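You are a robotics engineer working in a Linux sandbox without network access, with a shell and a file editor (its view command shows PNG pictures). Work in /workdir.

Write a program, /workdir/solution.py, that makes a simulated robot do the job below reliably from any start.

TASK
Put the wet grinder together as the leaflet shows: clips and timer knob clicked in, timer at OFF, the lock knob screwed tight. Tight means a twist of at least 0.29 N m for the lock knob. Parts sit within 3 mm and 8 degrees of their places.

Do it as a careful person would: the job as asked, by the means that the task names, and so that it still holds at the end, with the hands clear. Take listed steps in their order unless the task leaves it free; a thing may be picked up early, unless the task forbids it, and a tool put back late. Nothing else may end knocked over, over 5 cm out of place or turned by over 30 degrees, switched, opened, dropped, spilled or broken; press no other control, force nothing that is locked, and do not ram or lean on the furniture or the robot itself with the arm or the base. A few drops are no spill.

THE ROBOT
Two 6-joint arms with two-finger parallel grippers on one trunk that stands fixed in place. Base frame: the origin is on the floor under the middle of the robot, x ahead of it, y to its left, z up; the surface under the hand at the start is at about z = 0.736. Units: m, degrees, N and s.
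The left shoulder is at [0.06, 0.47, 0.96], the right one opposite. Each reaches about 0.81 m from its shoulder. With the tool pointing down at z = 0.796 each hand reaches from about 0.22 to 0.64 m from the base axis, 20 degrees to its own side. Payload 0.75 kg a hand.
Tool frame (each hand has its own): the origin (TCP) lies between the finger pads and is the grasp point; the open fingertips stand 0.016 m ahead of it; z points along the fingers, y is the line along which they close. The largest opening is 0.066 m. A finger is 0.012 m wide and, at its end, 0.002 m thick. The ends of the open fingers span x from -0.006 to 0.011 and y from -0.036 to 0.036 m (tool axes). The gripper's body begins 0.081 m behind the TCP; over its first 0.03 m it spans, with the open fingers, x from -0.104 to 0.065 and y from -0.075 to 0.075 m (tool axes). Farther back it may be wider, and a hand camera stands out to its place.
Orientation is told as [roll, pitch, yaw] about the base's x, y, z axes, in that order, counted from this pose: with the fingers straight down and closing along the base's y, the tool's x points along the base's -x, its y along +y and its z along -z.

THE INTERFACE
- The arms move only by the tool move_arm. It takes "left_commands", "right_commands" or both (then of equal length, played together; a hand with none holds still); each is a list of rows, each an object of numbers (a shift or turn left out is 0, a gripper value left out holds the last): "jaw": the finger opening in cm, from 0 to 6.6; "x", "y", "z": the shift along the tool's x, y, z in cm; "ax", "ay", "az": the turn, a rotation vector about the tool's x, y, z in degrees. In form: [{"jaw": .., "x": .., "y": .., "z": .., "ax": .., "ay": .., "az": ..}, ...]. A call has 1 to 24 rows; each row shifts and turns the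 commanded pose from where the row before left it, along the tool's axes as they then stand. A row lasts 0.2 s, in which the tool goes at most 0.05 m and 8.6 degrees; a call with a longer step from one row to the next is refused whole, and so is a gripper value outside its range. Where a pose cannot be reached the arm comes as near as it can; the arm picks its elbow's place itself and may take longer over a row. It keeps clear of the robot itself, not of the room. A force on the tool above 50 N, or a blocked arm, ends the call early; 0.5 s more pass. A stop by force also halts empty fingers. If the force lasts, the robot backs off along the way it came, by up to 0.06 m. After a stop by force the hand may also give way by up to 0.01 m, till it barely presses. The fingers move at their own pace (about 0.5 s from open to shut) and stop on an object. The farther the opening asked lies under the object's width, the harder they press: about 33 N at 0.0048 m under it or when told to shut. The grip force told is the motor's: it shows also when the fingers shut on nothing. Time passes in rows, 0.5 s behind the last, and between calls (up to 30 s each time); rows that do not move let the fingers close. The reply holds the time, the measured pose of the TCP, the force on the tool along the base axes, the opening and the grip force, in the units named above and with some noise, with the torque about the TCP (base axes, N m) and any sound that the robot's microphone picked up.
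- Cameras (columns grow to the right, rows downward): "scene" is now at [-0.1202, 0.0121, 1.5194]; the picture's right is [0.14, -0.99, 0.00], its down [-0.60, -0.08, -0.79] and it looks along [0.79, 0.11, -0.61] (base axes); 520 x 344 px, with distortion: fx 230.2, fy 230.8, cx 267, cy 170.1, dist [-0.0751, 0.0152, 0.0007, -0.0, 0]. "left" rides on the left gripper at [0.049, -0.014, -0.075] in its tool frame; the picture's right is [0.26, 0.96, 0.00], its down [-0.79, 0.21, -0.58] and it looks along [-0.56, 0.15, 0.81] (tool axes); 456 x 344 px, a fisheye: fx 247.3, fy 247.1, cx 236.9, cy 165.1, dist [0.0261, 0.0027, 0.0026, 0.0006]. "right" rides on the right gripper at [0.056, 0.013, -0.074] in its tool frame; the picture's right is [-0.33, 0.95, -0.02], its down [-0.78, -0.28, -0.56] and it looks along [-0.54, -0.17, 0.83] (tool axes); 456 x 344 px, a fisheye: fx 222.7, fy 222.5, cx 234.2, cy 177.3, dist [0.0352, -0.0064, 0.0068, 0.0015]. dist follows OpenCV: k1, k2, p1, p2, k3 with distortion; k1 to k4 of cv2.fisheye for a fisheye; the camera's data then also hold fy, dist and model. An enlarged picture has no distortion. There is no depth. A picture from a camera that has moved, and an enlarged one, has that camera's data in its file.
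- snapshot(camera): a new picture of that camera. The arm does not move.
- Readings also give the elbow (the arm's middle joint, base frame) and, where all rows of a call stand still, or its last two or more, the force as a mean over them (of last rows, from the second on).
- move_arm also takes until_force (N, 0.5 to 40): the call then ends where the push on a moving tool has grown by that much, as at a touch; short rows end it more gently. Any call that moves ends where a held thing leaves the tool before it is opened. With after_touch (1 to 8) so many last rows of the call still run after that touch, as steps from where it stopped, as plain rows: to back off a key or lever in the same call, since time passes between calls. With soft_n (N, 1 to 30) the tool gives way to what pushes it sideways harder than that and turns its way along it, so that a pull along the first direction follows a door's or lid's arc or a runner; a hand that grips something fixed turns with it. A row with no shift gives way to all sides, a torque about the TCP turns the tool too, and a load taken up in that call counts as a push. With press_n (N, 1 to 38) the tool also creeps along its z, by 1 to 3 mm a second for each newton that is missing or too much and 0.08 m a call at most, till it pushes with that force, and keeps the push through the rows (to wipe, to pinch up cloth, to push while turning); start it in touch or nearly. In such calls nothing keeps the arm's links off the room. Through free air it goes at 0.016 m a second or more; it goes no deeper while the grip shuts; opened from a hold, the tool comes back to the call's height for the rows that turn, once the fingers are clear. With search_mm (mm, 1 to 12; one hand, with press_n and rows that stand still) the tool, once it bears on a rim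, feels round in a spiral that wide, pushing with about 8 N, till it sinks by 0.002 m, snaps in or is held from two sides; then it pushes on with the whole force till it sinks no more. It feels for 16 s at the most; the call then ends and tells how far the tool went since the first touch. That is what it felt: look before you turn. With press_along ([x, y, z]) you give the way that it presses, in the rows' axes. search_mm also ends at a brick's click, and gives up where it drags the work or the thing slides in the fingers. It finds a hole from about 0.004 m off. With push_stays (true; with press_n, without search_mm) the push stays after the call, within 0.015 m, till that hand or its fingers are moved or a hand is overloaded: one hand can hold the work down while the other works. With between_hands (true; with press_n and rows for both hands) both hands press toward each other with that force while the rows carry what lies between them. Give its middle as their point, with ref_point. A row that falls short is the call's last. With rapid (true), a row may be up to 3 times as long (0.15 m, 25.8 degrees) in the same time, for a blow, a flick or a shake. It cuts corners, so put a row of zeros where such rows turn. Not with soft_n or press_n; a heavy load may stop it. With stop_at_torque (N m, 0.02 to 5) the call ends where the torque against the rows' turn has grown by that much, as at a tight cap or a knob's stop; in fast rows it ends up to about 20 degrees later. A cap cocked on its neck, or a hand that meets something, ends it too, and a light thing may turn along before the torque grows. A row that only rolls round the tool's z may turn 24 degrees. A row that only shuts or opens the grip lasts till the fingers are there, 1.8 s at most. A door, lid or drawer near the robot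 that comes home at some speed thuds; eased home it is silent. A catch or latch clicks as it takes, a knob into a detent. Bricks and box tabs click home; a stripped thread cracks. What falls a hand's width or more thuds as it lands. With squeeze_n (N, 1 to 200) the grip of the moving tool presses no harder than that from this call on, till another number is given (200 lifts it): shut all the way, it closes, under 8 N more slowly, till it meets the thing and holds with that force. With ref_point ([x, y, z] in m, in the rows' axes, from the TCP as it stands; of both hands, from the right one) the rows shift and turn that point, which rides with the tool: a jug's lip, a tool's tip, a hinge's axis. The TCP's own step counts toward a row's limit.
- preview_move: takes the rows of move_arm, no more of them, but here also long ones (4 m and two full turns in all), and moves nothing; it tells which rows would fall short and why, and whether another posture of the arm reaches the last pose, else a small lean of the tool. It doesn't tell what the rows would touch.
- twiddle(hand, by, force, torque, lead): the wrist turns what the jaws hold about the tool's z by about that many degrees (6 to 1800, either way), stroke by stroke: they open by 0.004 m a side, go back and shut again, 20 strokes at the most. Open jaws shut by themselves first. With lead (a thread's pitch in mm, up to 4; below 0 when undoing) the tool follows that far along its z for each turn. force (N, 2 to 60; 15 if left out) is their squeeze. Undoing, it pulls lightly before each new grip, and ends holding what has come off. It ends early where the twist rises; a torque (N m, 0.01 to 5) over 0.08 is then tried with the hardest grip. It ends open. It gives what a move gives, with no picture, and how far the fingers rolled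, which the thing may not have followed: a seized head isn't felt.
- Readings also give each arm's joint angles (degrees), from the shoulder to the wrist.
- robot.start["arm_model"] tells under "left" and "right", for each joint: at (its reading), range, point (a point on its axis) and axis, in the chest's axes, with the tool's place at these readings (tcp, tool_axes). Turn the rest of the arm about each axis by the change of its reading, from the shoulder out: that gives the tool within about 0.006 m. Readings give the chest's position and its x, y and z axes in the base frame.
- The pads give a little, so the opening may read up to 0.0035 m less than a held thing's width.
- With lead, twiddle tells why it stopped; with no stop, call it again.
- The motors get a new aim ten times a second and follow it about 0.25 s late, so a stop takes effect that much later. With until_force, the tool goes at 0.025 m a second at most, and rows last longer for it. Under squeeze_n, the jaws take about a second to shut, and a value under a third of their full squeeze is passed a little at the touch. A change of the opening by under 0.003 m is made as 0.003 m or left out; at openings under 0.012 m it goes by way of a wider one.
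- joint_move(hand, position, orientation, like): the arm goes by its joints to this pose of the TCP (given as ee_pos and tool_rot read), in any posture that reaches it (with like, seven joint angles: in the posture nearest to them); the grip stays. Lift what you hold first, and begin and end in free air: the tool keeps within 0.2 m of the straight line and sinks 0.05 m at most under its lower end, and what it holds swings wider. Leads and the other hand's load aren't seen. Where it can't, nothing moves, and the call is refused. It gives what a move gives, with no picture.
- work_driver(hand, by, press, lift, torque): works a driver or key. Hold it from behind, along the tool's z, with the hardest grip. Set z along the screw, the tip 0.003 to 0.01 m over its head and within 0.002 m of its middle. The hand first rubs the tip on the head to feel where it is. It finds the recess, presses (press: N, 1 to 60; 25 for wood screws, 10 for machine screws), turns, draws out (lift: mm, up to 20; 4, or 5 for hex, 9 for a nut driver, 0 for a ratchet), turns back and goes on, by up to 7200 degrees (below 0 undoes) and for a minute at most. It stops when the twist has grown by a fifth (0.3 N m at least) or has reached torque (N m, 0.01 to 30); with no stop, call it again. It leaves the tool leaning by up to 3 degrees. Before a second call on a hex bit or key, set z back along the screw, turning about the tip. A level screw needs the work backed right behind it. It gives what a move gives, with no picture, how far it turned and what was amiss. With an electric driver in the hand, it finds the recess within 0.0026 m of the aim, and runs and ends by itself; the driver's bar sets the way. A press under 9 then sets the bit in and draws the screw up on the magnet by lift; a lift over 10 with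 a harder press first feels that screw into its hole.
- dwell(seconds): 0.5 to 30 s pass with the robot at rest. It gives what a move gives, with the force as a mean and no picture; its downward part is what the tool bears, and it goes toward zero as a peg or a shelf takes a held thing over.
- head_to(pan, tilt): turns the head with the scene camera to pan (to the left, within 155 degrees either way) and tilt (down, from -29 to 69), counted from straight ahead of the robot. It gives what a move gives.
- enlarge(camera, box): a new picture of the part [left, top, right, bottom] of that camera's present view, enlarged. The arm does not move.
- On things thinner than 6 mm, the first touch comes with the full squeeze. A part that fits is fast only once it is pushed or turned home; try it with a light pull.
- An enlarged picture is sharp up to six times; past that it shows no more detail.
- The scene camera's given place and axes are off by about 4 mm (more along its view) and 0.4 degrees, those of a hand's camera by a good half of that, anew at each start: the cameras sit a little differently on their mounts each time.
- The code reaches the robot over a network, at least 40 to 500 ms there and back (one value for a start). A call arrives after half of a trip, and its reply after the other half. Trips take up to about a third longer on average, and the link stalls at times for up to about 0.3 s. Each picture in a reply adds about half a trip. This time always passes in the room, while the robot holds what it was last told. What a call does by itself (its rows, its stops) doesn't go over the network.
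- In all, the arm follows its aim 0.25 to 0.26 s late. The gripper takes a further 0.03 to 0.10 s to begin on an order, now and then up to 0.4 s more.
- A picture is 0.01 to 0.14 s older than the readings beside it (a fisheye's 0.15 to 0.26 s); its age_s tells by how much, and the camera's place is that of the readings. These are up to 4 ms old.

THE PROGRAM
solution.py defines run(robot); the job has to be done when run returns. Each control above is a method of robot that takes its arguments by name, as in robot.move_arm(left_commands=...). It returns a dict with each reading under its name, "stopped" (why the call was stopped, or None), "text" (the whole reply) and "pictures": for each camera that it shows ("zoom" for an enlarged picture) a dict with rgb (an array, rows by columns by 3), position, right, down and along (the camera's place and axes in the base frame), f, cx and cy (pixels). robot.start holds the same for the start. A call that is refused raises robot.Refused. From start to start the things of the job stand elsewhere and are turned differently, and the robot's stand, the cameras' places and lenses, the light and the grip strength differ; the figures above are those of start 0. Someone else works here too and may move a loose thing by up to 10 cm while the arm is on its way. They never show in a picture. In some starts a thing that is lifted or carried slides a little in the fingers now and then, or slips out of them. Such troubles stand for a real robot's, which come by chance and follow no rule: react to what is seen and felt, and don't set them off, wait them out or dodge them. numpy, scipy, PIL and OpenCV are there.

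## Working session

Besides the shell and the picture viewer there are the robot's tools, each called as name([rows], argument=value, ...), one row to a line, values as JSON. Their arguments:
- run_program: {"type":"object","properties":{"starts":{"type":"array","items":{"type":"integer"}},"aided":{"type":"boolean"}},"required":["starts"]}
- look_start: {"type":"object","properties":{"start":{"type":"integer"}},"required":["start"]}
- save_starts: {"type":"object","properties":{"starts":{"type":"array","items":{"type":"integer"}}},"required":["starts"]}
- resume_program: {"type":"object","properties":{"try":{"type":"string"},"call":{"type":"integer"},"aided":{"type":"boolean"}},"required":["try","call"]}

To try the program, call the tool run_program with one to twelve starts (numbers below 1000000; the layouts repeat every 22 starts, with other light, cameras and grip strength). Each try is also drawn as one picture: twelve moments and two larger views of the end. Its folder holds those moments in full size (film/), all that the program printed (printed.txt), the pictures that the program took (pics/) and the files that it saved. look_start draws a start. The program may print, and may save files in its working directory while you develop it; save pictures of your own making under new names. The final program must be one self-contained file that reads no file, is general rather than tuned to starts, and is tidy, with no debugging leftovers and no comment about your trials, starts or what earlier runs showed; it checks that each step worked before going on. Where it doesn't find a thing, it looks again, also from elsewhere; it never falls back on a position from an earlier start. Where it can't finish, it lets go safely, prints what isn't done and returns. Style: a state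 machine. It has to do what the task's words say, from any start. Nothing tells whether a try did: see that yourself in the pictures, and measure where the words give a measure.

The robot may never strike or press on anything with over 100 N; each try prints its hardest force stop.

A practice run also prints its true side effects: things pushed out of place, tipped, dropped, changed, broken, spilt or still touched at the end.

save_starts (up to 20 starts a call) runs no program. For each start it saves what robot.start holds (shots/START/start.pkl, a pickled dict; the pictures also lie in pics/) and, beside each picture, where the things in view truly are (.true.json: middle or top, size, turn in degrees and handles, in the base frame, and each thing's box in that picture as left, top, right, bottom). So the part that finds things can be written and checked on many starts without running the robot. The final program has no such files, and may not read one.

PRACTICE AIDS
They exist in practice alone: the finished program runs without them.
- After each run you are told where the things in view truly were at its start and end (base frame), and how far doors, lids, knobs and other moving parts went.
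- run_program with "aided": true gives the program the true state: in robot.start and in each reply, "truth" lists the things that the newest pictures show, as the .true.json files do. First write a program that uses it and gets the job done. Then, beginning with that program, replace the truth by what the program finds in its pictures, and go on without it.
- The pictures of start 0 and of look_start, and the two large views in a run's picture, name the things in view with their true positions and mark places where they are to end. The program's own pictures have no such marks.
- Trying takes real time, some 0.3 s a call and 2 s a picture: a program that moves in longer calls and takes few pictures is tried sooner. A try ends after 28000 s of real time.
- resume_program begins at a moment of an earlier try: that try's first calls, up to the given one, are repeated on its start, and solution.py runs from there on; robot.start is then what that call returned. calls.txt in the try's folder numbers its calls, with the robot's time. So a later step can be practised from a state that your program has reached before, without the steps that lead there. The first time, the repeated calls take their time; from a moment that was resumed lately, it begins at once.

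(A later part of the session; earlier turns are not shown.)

```bash
cd /workdir && cat src/10_geometry.py src/20_models.py
```

```text
import numpy as np
import cv2
from scipy.spatial import ConvexHull
from scipy.spatial.transform import Rotation

MM = 0.001
DEG = np.pi / 180
UP = np.array([0.0, 0.0, 1.0])


# ---------------------------------------------------------------- poses

def rot_x(a):
    c, s = np.cos(a), np.sin(a)
    return np.array([[1, 0, 0], [0, c, -s], [0, s, c]])


def rot_y(a):
    c, s = np.cos(a), np.sin(a)
    return np.array([[c, 0, s], [0, 1, 0], [-s, 0, c]])


def rot_z(a):
    c, s = np.cos(a), np.sin(a)
    return np.array([[c, -s, 0], [s, c, 0], [0, 0, 1]])


def pose(p=(0, 0, 0), R=None):
    T = np.eye(4)
    T[:3, 3] = p
    if R is not None:
        T[:3, :3] = R
    return T


def inverse(T):
    return pose(-T[:3, :3].T @ T[:3, 3], T[:3, :3].T)


def apply(T, points):
    return np.asarray(points, float) @ T[:3, :3].T + T[:3, 3]


def shifted(T, by):
    return pose(T[:3, 3] + by, T[:3, :3])


def about(point, R):
    """The turn R about a point."""
    return pose(point - R @ point, R)


def nudged(T, twist):
    """T shifted and turned about its own origin, in its parent's axes."""
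    return pose(T[:3, 3] + twist[:3], cv2.Rodrigues(np.array(twist[3:], float))[0] @ T[:3, :3])


def difference(A, B):
    """The twist that nudges B into A."""
    return np.r_[A[:3, 3] - B[:3, 3], Rotation.from_matrix(A[:3, :3] @ B[:3, :3].T).as_rotvec()]


def unit(v):
    return v / (np.linalg.norm(v, axis=-1, keepdims=True) + 1e-12)


def wrap(a, period=2 * np.pi):
    return (a + period / 2) % period - period / 2


def yaw_of(T):
    return np.arctan2(T[1, 0] - T[0, 1], T[0, 0] + T[1, 1])


def tilt_of(T):
    return np.arccos(np.clip(T[2, 2], -1, 1))


def heading_of(v):
    return np.arctan2(v[1], v[0])


def spread(shift, turn):
    """Standard deviations of a pose from mm and degrees, each one number or three."""
    return np.r_[np.broadcast_to(shift, 3) * MM, np.broadcast_to(turn, 3) * DEG]


# ---------------------------------------------------------------- solids (sizes are given in mm)

class Block:
    """A convex solid, the hull of its corners."""

    def __init__(self, corners, drawn=True):
        self.corners = np.array(corners, float) * MM
        self.drawn = drawn
        self.hull = ConvexHull(self.corners)
        self.planes = np.unique(self.hull.equations.round(7), axis=0)

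    def distance(self, points):
        return (points @ self.planes[:, :3].T + self.planes[:, 3]).max(-1)

    def hides(self, points, eye):
        start = points @ self.planes[:, :3].T + self.planes[:, 3]
        rise = self.planes[:, :3] @ eye + self.planes[:, 3] - start
        t = -start / np.where(np.abs(rise) < 1e-12, 1e-12, rise)
        return np.where(rise < 0, t, 0).max(1) < np.where(rise >= 0, t, 1).min(1)

    def edges(self):
        """Rows of point, direction and the normals of the two faces that meet there."""
        rows = []
        for i, face in enumerate(self.hull.simplices):
            for k, j in enumerate(self.hull.neighbors[i]):
                n1, n2 = self.hull.equations[[i, j], :3]
                if j > i and n1 @ n2 < 0.9995:
                    a, b = self.corners[np.delete(face, k)]
                    n = max(1, round(np.linalg.norm(b - a) / Shape.SPACING))
                    rows += [np.r_[a + (b - a) * (m + 0.5) / n, unit(b - a), n1, n2] for m in range(n)]
        return np.array(rows)

    def limbs(self, eye):
        return np.zeros((0, 9))

    def surface(self, step):
        points = list(self.corners)
        for a, b, c in self.corners[self.hull.simplices]:
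            n = int(max(np.linalg.norm(e) for e in (b - a, c - a, c - b)) / step) + 1
            points += [a + (b - a) * i / n + (c - a) * j / n for i in range(n + 1) for j in range(n + 1 - i)]
        return np.array(points)


class Round:
    """A cylinder or cone about the z axis of its frame, with or without a bore."""

    def __init__(self, z0, z1, r0, r1=None, bore=0.0, at=(0, 0, 0), axes=None, drawn=True):
        self.z0, self.z1, self.r0, self.bore = z0 * MM, z1 * MM, r0 * MM, bore * MM
        self.r1 = self.r0 if r1 is None else r1 * MM
        self.slope = (self.r1 - self.r0) / (self.z1 - self.z0)
        self.frame = pose(np.array(at) * MM, axes)
        self.local = inverse(self.frame)
        self.drawn = drawn
        r = max(self.r0, self.r1)
        self.corners = apply(self.frame, [(x, y, z) for x in (-r, r) for y in (-r, r) for z in (self.z0, self.z1)])

    def radius(self, z):
        return self.r0 + self.slope * (z - self.z0)

    def distance(self, points):
        x, y, z = np.moveaxis(apply(self.local, points), -1, 0)
        r = np.hypot(x, y)
        d = np.maximum((r - self.radius(z)) / np.hypot(1, self.slope), np.maximum(self.z0 - z, z - self.z1))
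        return np.maximum(d, self.bore - r) if self.bore else d

    def hides(self, points, eye):
        p = apply(self.local, points)
        d = apply(self.local, eye) - p
        dz = np.where(np.abs(d[:, 2]) < 1e-9, 1e-9, d[:, 2])
        ta, tb = (self.z0 - p[:, 2]) / dz, (self.z1 - p[:, 2]) / dz
        lo, hi = np.maximum(np.minimum(ta, tb), 0), np.minimum(np.maximum(ta, tb), 1)
        grow = self.slope * dz
        curve = (d[:, :2] ** 2).sum(1) - grow ** 2
        nearest = (self.radius(p[:, 2]) * grow - (p[:, :2] * d[:, :2]).sum(1)) / np.maximum(curve, 1e-12)
        t = np.stack([lo, hi, np.clip(nearest, lo, np.maximum(lo, hi))])
        r = np.hypot(p[:, 0] + t * d[:, 0], p[:, 1] + t * d[:, 1])
        return (lo < hi) & (r < self.radius(p[:, 2] + t * dz)).any(0) & (r.max(0) > self.bore)

    def placed(self, points, *directions):
        R = self.frame[:3, :3]
        return np.hstack([apply(self.frame, points)] + [np.broadcast_to(d, points.shape) @ R.T for d in directions])

    @staticmethod
    def spokes(r, step):
        a = np.linspace(0, 2 * np.pi, max(6, int(2 * np.pi * r / step)), endpoint=False)
        return np.c_[np.cos(a), np.sin(a), 0 * a]

    def edges(self):
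        rows = []
        for z, r, face in ((self.z0, self.r0, -UP), (self.z1, self.r1, UP)):
            out = self.spokes(r, Shape.SPACING)
            rows.append(self.placed(out * r + z * UP, np.cross(UP, out), unit(out - self.slope * UP), face))
            if self.bore:
                out = self.spokes(self.bore, Shape.SPACING)
                rows.append(self.placed(out * self.bore + z * UP, np.cross(UP, out), -out, face))
        return np.vstack(rows)

    def limbs(self, eye):
        """Rows of point, direction and normal along the two lines where the sight grazes the mantle."""
        e = apply(self.local, eye)
        c = self.radius(e[2]) / (np.hypot(e[0], e[1]) + 1e-9)
        if abs(c) > 0.97:
            return np.zeros((0, 9))
        n = max(1, round((self.z1 - self.z0) / Shape.SPACING))
        z = (self.z0 + (self.z1 - self.z0) * (np.arange(n) + 0.5) / n)[:, None]
        rows = []
        for side in (-1, 1):
            out = rot_z(heading_of(e) + side * np.arccos(c))[:, 0]
            rows.append(self.placed(out * self.radius(z) + z * UP, unit(UP + self.slope * out), out))
        return np.vstack(rows)

    def surface(self, step):
        rings = [(self.radius(z), z) for z in np.linspace(self.z0, self.z1, int((self.z1 - self.z0) / step) + 2)]
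        for z, r in ((self.z0, self.r0), (self.z1, self.r1)):
            rings += [(q, z) for q in np.arange(self.bore, r, step)]
        return apply(self.frame, np.vstack([self.spokes(r, step) * r + z * UP for r, z in rings]))


class Shape:
    """A union of solids with the edges that a camera can see on it."""
    SPACING = 0.8 * MM

    def __init__(self, *solids):
        self.solids = solids
        corners = np.vstack([s.corners for s in solids])
        self.middle = (corners.min(0) + corners.max(0)) / 2
        self.half = corners.max(0) - self.middle
        self.reach = np.linalg.norm(corners - self.middle, axis=1).max()
        self.top = corners[:, 2].max()
        self.lines = self.outer_edges()
        self.clouds = {}

    def outer_edges(self):
        rows = np.vstack([np.zeros((0, 12))] + [s.edges() for s in self.solids if s.drawn])
        a = (np.arange(24) + 0.5) * np.pi / 12
        u, v = rows[:, None, 6:9], np.cross(rows[:, 3:6], rows[:, 6:9])[:, None]
        around = rows[:, None, :3] + 0.1 * MM * (u * np.cos(a)[:, None] + v * np.sin(a)[:, None])
        inside = np.stack([s.distance(around) < 0 for s in self.solids])
        alone = inside.any(2).sum(0) <= 1
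        return rows[alone | (inside.any(0).mean(1) < 0.45)]

    def distance(self, points):
        return np.min([s.distance(points) for s in self.solids], axis=0)

    def hides(self, points, eye):
        hidden = np.zeros(len(points), bool)
        near = np.linalg.norm(np.cross(unit(points - eye), self.middle - eye), axis=1) < self.reach
        if near.any():
            hidden[near] = np.any([s.hides(points[near], eye) for s in self.solids], axis=0)
        return hidden

    def outline(self, eye, every):
        """Points, directions and slightly lifted points of the edges that face the eye."""
        p, n1, n2 = self.lines[:, :3], self.lines[:, 6:9], self.lines[:, 9:]
        f1, f2 = ((eye - p) * n1).sum(1) > 0, ((eye - p) * n2).sum(1) > 0
        shown = (f1 != f2) | (f1 & ((n1 * n2).sum(1) < 0.6))
        rows = np.vstack([np.c_[self.lines[shown, :6], unit(n1 + n2)[shown]]]
                         + [s.limbs(eye) for s in self.solids if s.drawn])[::every]
        lifted = rows[:, :3] + 0.1 * MM * rows[:, 6:]
        free = ~self.hides(lifted, eye)
        return rows[free, :3], rows[free, 3:6], lifted[free]

    def cloud(self, step):
        if step not in self.clouds:
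            points = np.vstack([s.surface(step) for s in self.solids])
            points = points[self.distance(points) > -0.2 * MM]
            self.clouds[step] = points[np.unique((points / step).round(), axis=0, return_index=True)[1]]
        return self.clouds[step]


def box(x0, x1, y0, y1, z0, z1, **how):
    return Block([(x, y, z) for x in (x0, x1) for y in (y0, y1) for z in (z0, z1)], **how)


def loft(*levels, **how):
    """The hull of level rectangles, each given as z, x0, x1, y0, y1."""
    return Block([(x, y, z) for z, x0, x1, y0, y1 in levels for x in (x0, x1) for y in (y0, y1)], **how)


def cushion(x0, x1, half_y, radius, levels, **how):
    """A box with round corners; each level is a height and an inset."""
    corners = []
    for z, inset in levels:
        for k, (x, y) in enumerate([(x1 - radius, half_y - radius), (x0 + radius, half_y - radius),
                                    (x0 + radius, radius - half_y), (x1 - radius, radius - half_y)]):
            for a in (k + np.linspace(0, 1, 9)) * np.pi / 2:
                corners.append((x + (radius - inset) * np.cos(a), y + (radius - inset) * np.sin(a), z))
    return Block(corners, **how)


# ---------------------------------------------------------------- the gripper

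FINGERTIP = np.array([2.3, 0, 17.1]) * MM
WIDEST = 66 * MM

FINGERS = {s: Shape(loft((17.1, -2.6, 7.2, s * 0.2, s * 1.4), (-35, -21.2, 17.3, s * 5.5, s * 24.7)),
                    loft((-35, -21.2, 17.3, s * 5.5, s * 24.7), (-62, -31, 20, s * 6.5, s * 24.7),
                         (-78, -31, 20, s * 6.5, s * 24.7), drawn=False),
                    Round(6.2, 24.7, 22, at=(12.9, 0, -62.7), axes=rot_x(-s * np.pi / 2), drawn=False))
           for s in (-1, 1)}


def palm_shape(camera):
    """The gripper behind its fingers, with the hand camera that stands out to the given place."""
    x, y, z = camera / MM
    bracket = loft((-92, -106, -100, -24, 24), (-108, -114, -56, -24, 24), (-140, -114, -30, -24, 24), drawn=False)
    return Shape(bracket, *[box(*sides, drawn=False) for sides in (
        (-40, 24, -76, 76, -108, -81), (-60, 30, -30, 30, -160, -108), (-40, 40, -45, 45, -240, -160),
        (24, x + 12, y - 12, y + 12, z - 24, z + 8))])


DECK = Shape(box(-300, 185, -620, 620, 400, 845, drawn=False))


# ---------------------------------------------------------------- the grinder

BASE_TOP, SHAFT_TIP, BOARD = 85.1, 216.0, 10.0
SHAFT = np.outer(np.arange(SHAFT_TIP - 3, BASE_TOP, -8), UP) * MM
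STUB = (-120.6, -63.5, BASE_TOP)
ACROSS = rot_y(np.pi / 2)


def base_shape():
    return Shape(cushion(-155.3, 112.3, 117.5, 41, [(60.8, 0), (81.3, 0), (83.2, 0.5), (84.6, 1.9), (BASE_TOP, 3.8)]),
                 cushion(-157.7, 114.7, 120, 43.5, [(0, 0), (57, 0)], drawn=False),
                 Round(BASE_TOP, 202.4, 5.6), Round(202.4, 205, 5.6, 3.5), Round(205, SHAFT_TIP - 1.2, 3.5),
                 Round(SHAFT_TIP - 1.2, SHAFT_TIP, 3.5, 2.5),
                 Round(0, 0.5, 7.3, at=STUB), Round(0.5, 8.3, 2.7, at=STUB), Round(8.3, 9.3, 2.7, 1.7, at=STUB))


def drum_shape():
    return Shape(Round(0, 9, 93.7, bore=6.8), Round(9, 86, 93.7, bore=90.9), Round(86, 88, 95.7, bore=90.9),
                 Round(9, 46, 11.9, bore=6.8))


def cradle_shape():
    solids = [box(-14.5, 14.5, -14.5, 14.5, 38, 43.5), Round(43.5, 63, 12.6, bore=6.2)]
    for s in (-1, 1):
        y = s * 45.2
        solids += [box(-76, 76, s * 30.2, s * 35.2, 0, 6.9), box(-11.6, 11.6, s * 35.2, s * 55.8, 0, 6.9),
                   loft((6.9, -5.8, 5.8, y - 3.9, y + 3.9), (30.6, -5.8, 5.8, y - 3.9, y + 3.9),
                        (32.3, -5.1, 5.1, y - 3.1, y + 3.1))]
        for x0, x1, top in ((s * 70.3, s * 76, 37.8), (s * 14.5, s * 20.2, 43.5)):
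            prong = [(5.4, 6.9), (5.4, top - 4), (6.6, top), (13.5, top), (18.9, 6.9)]
            solids += [box(x0, x1, -30.2, 30.2, 0, 6.9), box(x0, x1, -5.4, 5.4, 6.9, 12.8)]
            solids += [Block([(x, t * y, z) for x in (x0, x1) for y, z in prong]) for t in (-1, 1)]
    return Shape(*solids)


def stone_shape():
    return Shape(Round(-19.8, 19.8, 27.9, axes=ACROSS), Round(-22.1, -19.8, 25.6, 27.9, axes=ACROSS),
                 Round(19.8, 22.1, 27.9, 25.6, axes=ACROSS), Round(-30, 30, 4.8, axes=ACROSS))


def clip_shape():
    return Shape(box(-4.4, 4.4, -12.2, 12.2, 11.6, 22.7),
                 loft((0, -2.4, 2.4, -4.1, 4.1), (1.5, -2.4, 2.4, -5, 5), (11.6, -2.4, 2.4, -5, 5)))


def wiper_shape():
    return Shape(box(-8.1, -4.1, -10, 10, 0, 42.1), box(4.1, 8.1, -10, 10, 0, 42.1),
                 box(-4.1, 4.1, -10, -6.1, 0, 42.1), box(-4.1, 4.1, 6.1, 10, 0, 42.1),
                 box(8.1, 42, -1.7, 1.7, 0, 33.9), box(8.1, 24, -7.5, 7.5, 0, 2.5))


def lock_shape():
    return Shape(Round(0, 14.7, 10.7), Round(14.7, 26.2, 19.6), Round(26.2, 28, 19.6, 13.8))


def cover_shape():
    return Shape(Round(0, 6.5, 89, bore=86, drawn=False), Round(6.5, 9, 96.2, bore=23.4), Round(9, 25, 26.5, bore=23.4))


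def timer_shape():
    return Shape(Round(0, 10.4, 16.8), box(-15.4, 15.4, -5.3, 5.3, 10.4, 24.2), box(2.7, 13.5, -1.3, 1.3, 24.2, 24.4))


def ring_shape(radius, height):
    return Shape(Round(0, height, radius, bore=6.5))


class Hold:
    """The pose of a hand on a part: the fingers close on a point and lean about the line along which they close."""

    def __init__(self, point, width, lean, across=0, depth=5.5, cost=0.0):
        R = rot_z(across * DEG) @ rot_y(np.pi - lean * DEG)
        beyond = max(3.0, depth - 4 * abs(np.sin(lean * DEG))) * MM
        self.point, self.width = np.array(point) * MM, width * MM
        self.T = pose(self.point + R @ (beyond * UP - FINGERTIP), R)
        self.cost = cost + (lean / 40) ** 2


def holds(point, width, lean, step=5, **how):
    return [Hold(point, width, a, **how) for a in np.arange(-lean, lean + 1, step)]


def turns(count, about_axis=rot_z):
    return [pose(R=about_axis(2 * np.pi * k / count)) for k in range(count)]


def place(x, y, z, yaw=0):
    return pose(np.array([x, y, z]) * MM, rot_z(yaw * DEG))


class Kind:
    """What is known of a kind of part before it is seen.

    alike: turns that leave it unchanged; rests: its other ways of lying; on, seats: where it belongs;
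    entry: the height (mm) over its seat at which it first meets what takes it; mass: in kg.
    """

    def __init__(self, name, shape, colour, alike, grips=(), on=None, seats=(), entry=0.0, rests=(), mass=0.02):
        self.name, self.shape, self.colour, self.alike = name, shape, colour, np.array(alike)
        self.holds, self.on, self.seats, self.entry, self.mass = list(grips), on, seats, entry * MM, mass
        self.rests = [np.eye(3)] + list(rests)

    def period(self, rest):
        """The turn about the vertical, in degrees, after which it lies as before."""
        return next(a for a in (10, 180, 360) if np.isclose(rest @ self.alike[:, :3, :3], rot_z(a * DEG) @ rest).all((1, 2)).any())


def ring(name, colour, radius, height, level, grip, rests=()):
    return Kind(name, ring_shape(radius, height), colour, turns(36) + [about(height / 2 * MM * UP, rot_x(np.pi)) @ T for T in turns(36)],
                holds((0, 0, grip), 2 * radius, 60 if not rests else 90), "base", [place(0, 0, level)],
                SHAFT_TIP - level, rests)


def catalogue():
    """The kinds of parts in the order of the leaflet."""
    sideways = [rot_x(np.pi / 2), rot_x(-np.pi / 2)]
    return [
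        Kind("base", base_shape(), "white", turns(1), 
             [h for a in range(0, 360, 15) for h in holds((0, 0, BASE_TOP + 18), 11.2, 70, across=a, depth=14)], mass=2.5),
        ring("coupling", "dark", 25.6, 11.4, BASE_TOP, 8.0),
        Kind("drum", drum_shape(), "grey", turns(36), holds((0, 0, 41), 23.8, 40, 2.5, depth=10), "base",
             [place(0, 0, 96.6)], SHAFT_TIP - 96.6, mass=1.5),
        ring("collar", "blue", 11.5, 9.2, 142.4, 7.3),
        Kind("cradle", cradle_shape(), "white", turns(2),
             [h for a in range(0, 180, 10) for h in holds((0, 0, 55), 25.2, 50, across=a, depth=7)], "base",
             [place(0, 0, 113, 90)], SHAFT_TIP - 151, mass=0.1),
        Kind("stone", stone_shape(), "grey", [a @ b for a in turns(2) for b in turns(90, rot_x)],
             holds((0, 0, 0), 55.8, 24, 3, depth=7), "cradle", [place(45.3, 0, 20), place(-45.3, 0, 20, 180)], 29,
             mass=0.25),
        Kind("clip", clip_shape(), "yellow", turns(2), holds((0, 0, 18.5), 24.6, 132, 4, depth=4.5), "cradle",
             [place(73.2, 0, 26.2), place(-73.2, 0, 26.2, 180)], 12, [ACROSS, rot_x(np.pi)]),
        Kind("wiper", wiper_shape(), "green", turns(1),
             [h for a in (0, 180) for h in holds((0, 0, 34), 20, 50, across=a, depth=9)], "cradle",
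             [place(0, 45.2, 6.9, 90), place(0, -45.2, 6.9, -90)], 26, sideways + [rot_y(-np.pi / 2)]),
        ring("sleeve", "grey", 10.5, 19.5, 176, 12, [ACROSS]),
        ring("washer", "yellow", 16.2, 8.5, 195.4, 7.2),
        Kind("lock knob", lock_shape(), "dark", turns(36), holds((0, 0, 20), 39.2, 45, depth=7), "base",
             [place(0, 0, 204)], SHAFT_TIP - 204),
        Kind("cover", cover_shape(), "white", turns(36), holds((0, 0, 18.5), 53, 50, depth=7), "base",
             [place(0, 0, 178.2)], 48, mass=0.1),
        Kind("timer knob", timer_shape(), "red", turns(1),
             [h for a in (0, 180) for h in holds((0, 0, 19), 10.6, 60, across=a)]
             + [h for a in (90, 270) for h in holds((0, 0, 19), 31, 60, across=a, cost=0.5)], "base",
             [place(STUB[0], STUB[1], BASE_TOP + 0.5)], 9),
    ]
```

```bash
cd /workdir && cat src/70_job.py
```

```text
# ---------------------------------------------------------------- the job

def note(*words):
    pass


class Job:
    """A state machine: each state is a method that does one step, checks it and returns the next state."""

    def __init__(self, robot):
        self.robot = robot
        self.belief = Belief()
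        self.arms = [Arm(robot, side, self.belief) for side in ("left", "right")]
        self.scene = Scene(robot, self.belief, self.arms)
        self.planner = Planner(self.scene)
        self.todo = self.scene.parts[1:]
        self.arm = self.plan = self.upright = None
        self.setbacks = self.pulls = 0

    @property
    def part(self):
        return self.todo[0]

    def run(self, state=None):
        state = state or self.survey
        while state:
            try:
                state = self.step(state)
            except (Trouble, self.robot.Refused) as trouble:
                print(trouble)
                self.setbacks += 1
                state = self.recover if self.setbacks < 3 else None

    def step(self, state):
        return state()

    # moves and looks that several states use

    @staticmethod
    def home(arm):
        return tool_pose((0.25, arm.sign * 0.44, 1.08), 0, 0)

    def use(self, arm):
        """Only one arm is over the table at a time."""
        if self.arm not in (None, arm):
            self.travel(self.home(self.arm))
            self.arm.jump(self.arm.joints(self.home(self.arm)))
        self.arm = arm

    def travel(self, goal, jaw=None):
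        way = self.planner.route(self.arm, goal)
        self.arm.follow(np.vstack([way, way[-1:]]), jaw=jaw, jaw_row=len(way) // 2)

    def look(self, *lead):
        """Looks from the working hand; tells whether the given parts, as far as they show, are where they were expected."""
        matches = self.scene.look(self.arm, lead=lead)
        return all(matches[part].score > SEEN for part in lead if part in matches)

    def viewpoint(self, target, distance, turn=0, tilt=5, spin=0):
        """The hand's pose from which its camera looks at a target."""
        camera = self.arm.camera.T
        R = tool_pose(target, heading_of(target - self.arm.root[:3, 3]) + turn * DEG, tilt * DEG)[:3, :3] @ rot_z(spin * DEG)
        return pose(target - R @ (camera[:3, 3] + distance * camera[:3, 2]), R)

    def miss(self, goal):
        """Where the fingertips are against where a pose would have them."""
        return apply(self.arm.hand.world, FINGERTIP) - apply(goal, FINGERTIP)

    def settle(self, goal, tolerance=1.3 * MM, tries=3):
        for _ in range(tries):
            if np.linalg.norm(self.miss(goal) * [1, 1, 0.7]) < tolerance and np.linalg.norm(
                    difference(goal, self.arm.hand.world)[3:]) < DEG:
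                return
            self.correct(goal)

    def correct(self, goal):
        self.travel(goal) if self.arm.load > HEAVY else self.arm.slide(goal)

    def close_on(self, part, grip, width):
        """Comes down on a part from above, after a last look, and shuts the fingers on it."""
        arm = self.arm
        self.travel(shifted(part.world @ grip, HOVER * UP), jaw=width + PICK_GAP)
        self.belief.loosen(part, spread((1, 1, 0.2), (0.2, 0.2, 2)))
        if not self.look(part):
            part.lose()
            raise Trouble(f"the {part.name} is not where it was")
        goal = part.world @ grip
        self.settle(shifted(goal, HOVER * UP), 4 * MM, 1)
        arm.slide(shifted(goal, 0.5 * MM * UP))
        self.settle(goal, 1.6 * MM, 2)
        note("at grip", self.miss(goal) / MM)
        if np.linalg.norm(self.miss(goal)) > 4.5 * MM:
            part.lose()
            raise Trouble(f"the fingers did not get round the {part.name}")
        arm.set_jaw(0)
        note("width", arm.width / MM, width / MM)
        if not -5 * MM < arm.width - width < 3 * MM:
            part.lose()
            raise Trouble(f"the fingers did not close on the {part.name}")

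    def check_held(self):
        if abs(self.arm.width - self.plan.width) > 6 * MM:
            self.arm.held, self.part.found = None, False
            raise Trouble(f"the {self.part.name} has slipped out of the fingers")

    def look_at_held(self):
        self.check_held()
        self.belief.loosen(self.arm.grip, spread((1.2, 0.2, 1.2), (1, 4, 1)))
        if not self.look(self.part):
            self.belief.loosen(self.arm.grip, spread((5, 0.3, 5), (4, 15, 4)))
            if not self.look(self.part):
                raise Trouble(f"the {self.part.name} does not lie well in the fingers")

    def placing(self, where):
        """The hand's pose, with the least turn from the planned one, that brings the held part to a pose."""
        poses = where @ self.part.sized(self.part.kind.alike) @ self.arm.hand.seen_from(self.part)
        return poses[np.argmax((poses[:, :3, :3] * self.upright[:3, :3]).sum((1, 2)))]

    def let_go(self, parent):
        arm, part = self.arm, self.arm.held
        self.belief.hang(part, parent)
        self.belief.loosen(part, spread(1.5, 3))
        arm.held = None
        arm.follow(arm.q[None], jaw=self.plan.width + RELEASE_GAP, free=False)

    # states

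    def survey(self):
        for arm in self.arms:
            self.scene.calibrate_camera(arm)
            arm.jump(arm.joints(self.home(arm)))
        self.scene.survey()
        self.planner.uneven = [stone.at for stone in self.scene.named("stone")]
        return self.calibrate

    def calibrate(self):
        """Learns how each hand truly stands against its readings from looks at the things on the table."""
        scene = self.scene
        for arm in self.arms:
            self.use(arm)
            near = np.mean([p.at for p in scene.known(scene.base) if arm.sign * (p.at - scene.base.at)[1] > 0], axis=0)
            top = scene.base.point(BASE_TOP * MM * UP)
            for view in ((near, 0.33, 0, -10, 0), (near, 0.3, 50, 20, 70), (near, 0.3, -50, 20, -70), (top, 0.32, 0, 10, 0)):
                goal = self.viewpoint(*view)
                if leeway(arm.joints(goal)) > 0:
                    self.travel(goal)
                    self.look()
        return self.pull_base

    def base_shift(self):
        """The straight shift that brings the base nearest to the arms and keeps it on the table and off other things."""
        scene, base = self.scene, self.scene.base
        outline = base.point(base.shape.solids[1].surface(0.02))
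        outline = outline[outline[:, 2] < base.at[2] + 2 * MM]
        outline = outline[base.shape.solids[1].distance(base.local(outline + 0.02 * UP)) > -MM]
        outline = np.vstack([outline + z * UP for z in (0.005, 0.015, 0.04)])
        shifts = np.array([(x, y, 0) for x in np.arange(0, -0.2, -0.005) for y in np.arange(-0.06, 0.061, 0.005)])
        others = scene.known(base) + scene.boards
        need = min(8 * MM, distances(outline, others, 0.01).min())
        moved = outline + shifts[:, None]
        free = distances(moved, others, 0.01).min(1) >= need
        overhang = (np.polyval(scene.front, moved[..., 1]) - moved[..., 0]).max(1)
        free &= (overhang < 40 * MM) & (moved[..., 0].min(1) > 0.21)
        left, right = (np.linalg.norm((base.at + shifts - arm.root[:3, 3])[:, :2], axis=1) for arm in self.arms)
        cost = (np.maximum(right, 0.53) + 0.4 * np.maximum(left, 0.53) + 0.1 * np.linalg.norm(shifts, axis=1)
                + 4 * np.maximum(left, 0.6) + 2 * np.maximum(np.minimum(left, right), 0.59) + 1.2 * np.maximum(overhang, 0))
        free &= cost < cost[np.linalg.norm(shifts, axis=1).argmin()] - 0.02 * self.pulls
        for shift in shifts[free][np.argsort(cost[free])]:
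            if distances(outline + np.linspace(0, shift, 12)[:, None], others, 0.01).min() >= need - MM:
                return shift if np.linalg.norm(shift) > 12 * MM else None

    def pull_base(self):
        """Draws the base by its shaft toward the table's edge, where the hands can reach down into the drum."""
        self.pulls += 1
        base, shift = self.scene.base, self.base_shift()
        note("shift", shift)
        if shift is None or self.pulls > 3:
            return self.choose
        own = np.array([hold.cost for hold in base.kind.holds])
        choices = []
        for arm in self.arms:
            options = self.planner.options(arm, base, base.world, 2 * PICK_GAP, HOVER, own + 0.3 * (arm is not self.arm))
            options.cost += 4 * (1 - (options.poses[..., :3, 1] @ unit(shift)) ** 2) + strain(arm, pose(shift) @ options.poses, 0)
            choices.append(Plan(options.best()[0], arm, base, *options.best()[1:]))
        plan = min(choices, key=lambda choice: choice.cost)
        self.use(plan.arm)
        arm = self.arm
        self.close_on(base, plan.grip, plan.width)
        drag = 12.0
        for _ in range(5):
            step = shift * min(1, 0.06 / np.linalg.norm(shift))
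            before = apply(arm.hand.world, FINGERTIP)
            goal = shifted(arm.hand.world, step)
            goal[2, 3] = (base.world @ plan.grip)[2, 3]
            arm.push(goal, drag * unit(step) + 4 * UP, 4 * MM, gentle=True)
            arm.relax()
            moved = (apply(arm.hand.world, FINGERTIP) - before) * [1, 1, 0]
            drag = np.clip(drag + 0.7 * (step - moved) @ unit(step) / MM, 5, 30)
            lost = arm.width < plan.width - 5 * MM
            base.T = shifted(base.T, moved / (1 + lost))
            self.belief.loosen(base, spread([4, 4, 0] + lost * np.abs(moved) / (3 * MM), (0, 0, 3)))
            self.look(base)
            note("pulled", shift, moved, drag)
            shift = self.base_shift()
            if lost or shift is None:
                break
        arm.set_jaw(plan.width + 2 * PICK_GAP)
        self.belief.loosen(base, spread((0.5, 0.5, 0), (0, 0, 0.3)))
        arm.slide(shifted(arm.hand.world, 0.02 * UP - 0.07 * arm.hand.world[:3, 2]), 25 * MM)
        self.look(base)
        return self.pull_base

    def choose(self):
        """Plans the next part of the leaflet."""
        if not self.todo:
            return self.finish
        part = self.part
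        if not part.found:
            return self.find
        holder = self.scene.named(part.kind.on)[0]
        taken = [other.seat.T for other in self.scene.named(part.name) if other not in self.todo]
        plans = []
        for T in part.sized(part.kind.seats):
            if not any(np.allclose(T, other, atol=0.01) for other in taken):
                part.seat = Frame(T, holder)
                plans.append((self.planner.plan(part), part.seat))
        self.plan, part.seat = min(plans, key=lambda entry: entry[0].cost if entry[0] else np.inf)
        if self.plan is None:
            raise Trouble(f"no hold brings the {part.name} to its place")
        note("plan", part.name, self.plan.arm.side, self.plan.cost, tilt_of(self.plan.grip) / DEG, self.plan.stopover is not None, self.plan.spin / DEG)
        return self.pick

    def find(self):
        self.use(None)
        self.scene.search(self.scene.head, self.scene.overview())
        if not self.part.found:
            raise Trouble(f"the {self.part.name} is not to be seen")
        return self.choose

    def pick(self):
        plan, part = self.plan, self.part
        self.use(plan.arm)
        arm = self.arm
        self.close_on(part, plan.grip, plan.width)
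        slid = (part.seen_from(arm.hand) @ plan.grip)[:3] @ np.r_[FINGERTIP, 1] - FINGERTIP
        self.belief.put(arm.grip, arm.hand, pose(FINGERTIP), spread((1, 0.4, 1), (1.5, 2, 1.5)))
        self.belief.put(part, arm.grip, pose(slid * [1, 0, 1] - FINGERTIP) @ inverse(plan.grip), spread(0, 0))
        arm.held = part
        arm.slide(shifted(arm.hand.world, HOVER * UP), free=part.mass < 0.2)
        self.check_held()
        if part.mass > 0.2:
            rising = arm.force[2]
            arm.slide(shifted(arm.hand.world, -10 * MM * UP), 4 * MM, free=False)
            part.mass = float(np.clip(-(rising + arm.force[2]) / 2 / 9.8, 0.7 * part.kind.mass, 2 * part.kind.mass))
            note("mass", rising, arm.force[2])
        return self.carry if plan.stopover is None else self.set_aside

    def set_aside(self):
        """Lays the part down where it can be taken in a better hold or by the other hand."""
        arm, part, where = self.arm, self.part, self.plan.stopover
        self.upright = self.planner.placing(arm, part, where, HOVER)
        self.travel(shifted(self.upright, 20 * MM * UP))
        self.look_at_held()
        arm.slide(shifted(self.placing(where), -MM * UP), 7 * MM, free=False)
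        self.let_go(self.scene.table)
        arm.slide(shifted(arm.hand.world, HOVER * UP))
        part.found = self.look(part)
        return self.choose

    def carry(self):
        part = self.part
        goal = self.planner.placing(self.arm, part, part.seat.world, part.entry + 7 * MM)
        self.travel(self.arm.leaned(shifted(goal, self.planner.rise(part) * UP)))
        self.upright = goal
        return self.align

    def align(self):
        """Brings the held part exactly over its seat."""
        part = self.part
        above = (part.entry + 7 * MM) * UP
        self.belief.loosen(self.scene.base, spread((0.3, 0.3, 0.1), (0, 0, 0.2)))
        for _ in range(4):
            self.look_at_held()
            goal = shifted(self.placing(part.seat.world), above)
            twist = difference(goal, self.arm.hand.world)
            note("align", twist / spread(1, 1), difference(self.arm.grip.T, pose(FINGERTIP)) / spread(1, 1))
            if (np.abs(twist) < spread((3, 3, 12), 2)).all():
                break
            self.correct(goal)
        self.settle(goal, MM)
        return self.insert

    def insert(self):
        arm, part = self.arm, self.part
        goal = self.placing(part.seat.world)
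        for height in [part.entry - 26 * MM] * int(part.entry > 40 * MM) + [0]:
            arm.push(shifted(goal, (height - 2 * MM) * UP), -2 * UP, 5 * MM if height or part.entry < 40 * MM else 9 * MM)
            note("insert", height / MM, self.miss(goal) / MM, arm.force)
            if self.miss(goal)[2] > height + (10 if height else 5) * MM:
                arm.push(shifted(goal, (part.entry + 7 * MM) * UP), 0, 6 * MM)
                self.setbacks += 1
                if self.setbacks > 2:
                    raise Trouble(f"the {part.name} does not go into its place")
                return self.align
        return self.release

    def release(self):
        arm, part = self.arm, self.part
        self.let_go(part.seat.parent)
        arm.slide(shifted(arm.hand.world, HOVER * UP))
        seen = self.look(part)
        errors = [difference(part.T @ T, part.seat.T) for T in part.sized(part.kind.alike)]
        error = min(errors, key=lambda twist: np.linalg.norm(twist[3:]))
        note("seated", part.name, seen, error / spread(1, 1))
        self.todo.pop(0)
        self.setbacks = 0
        return self.choose

    def recover(self):
        arm = self.arm
        if arm and not arm.held:
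            arm.set_jaw(min(arm.width + 0.02, WIDEST))
            self.use(None)
        return self.choose if not (arm and arm.held) else None

    def finish(self):
        self.use(None)


def run(robot):
    Job(robot).run()
```

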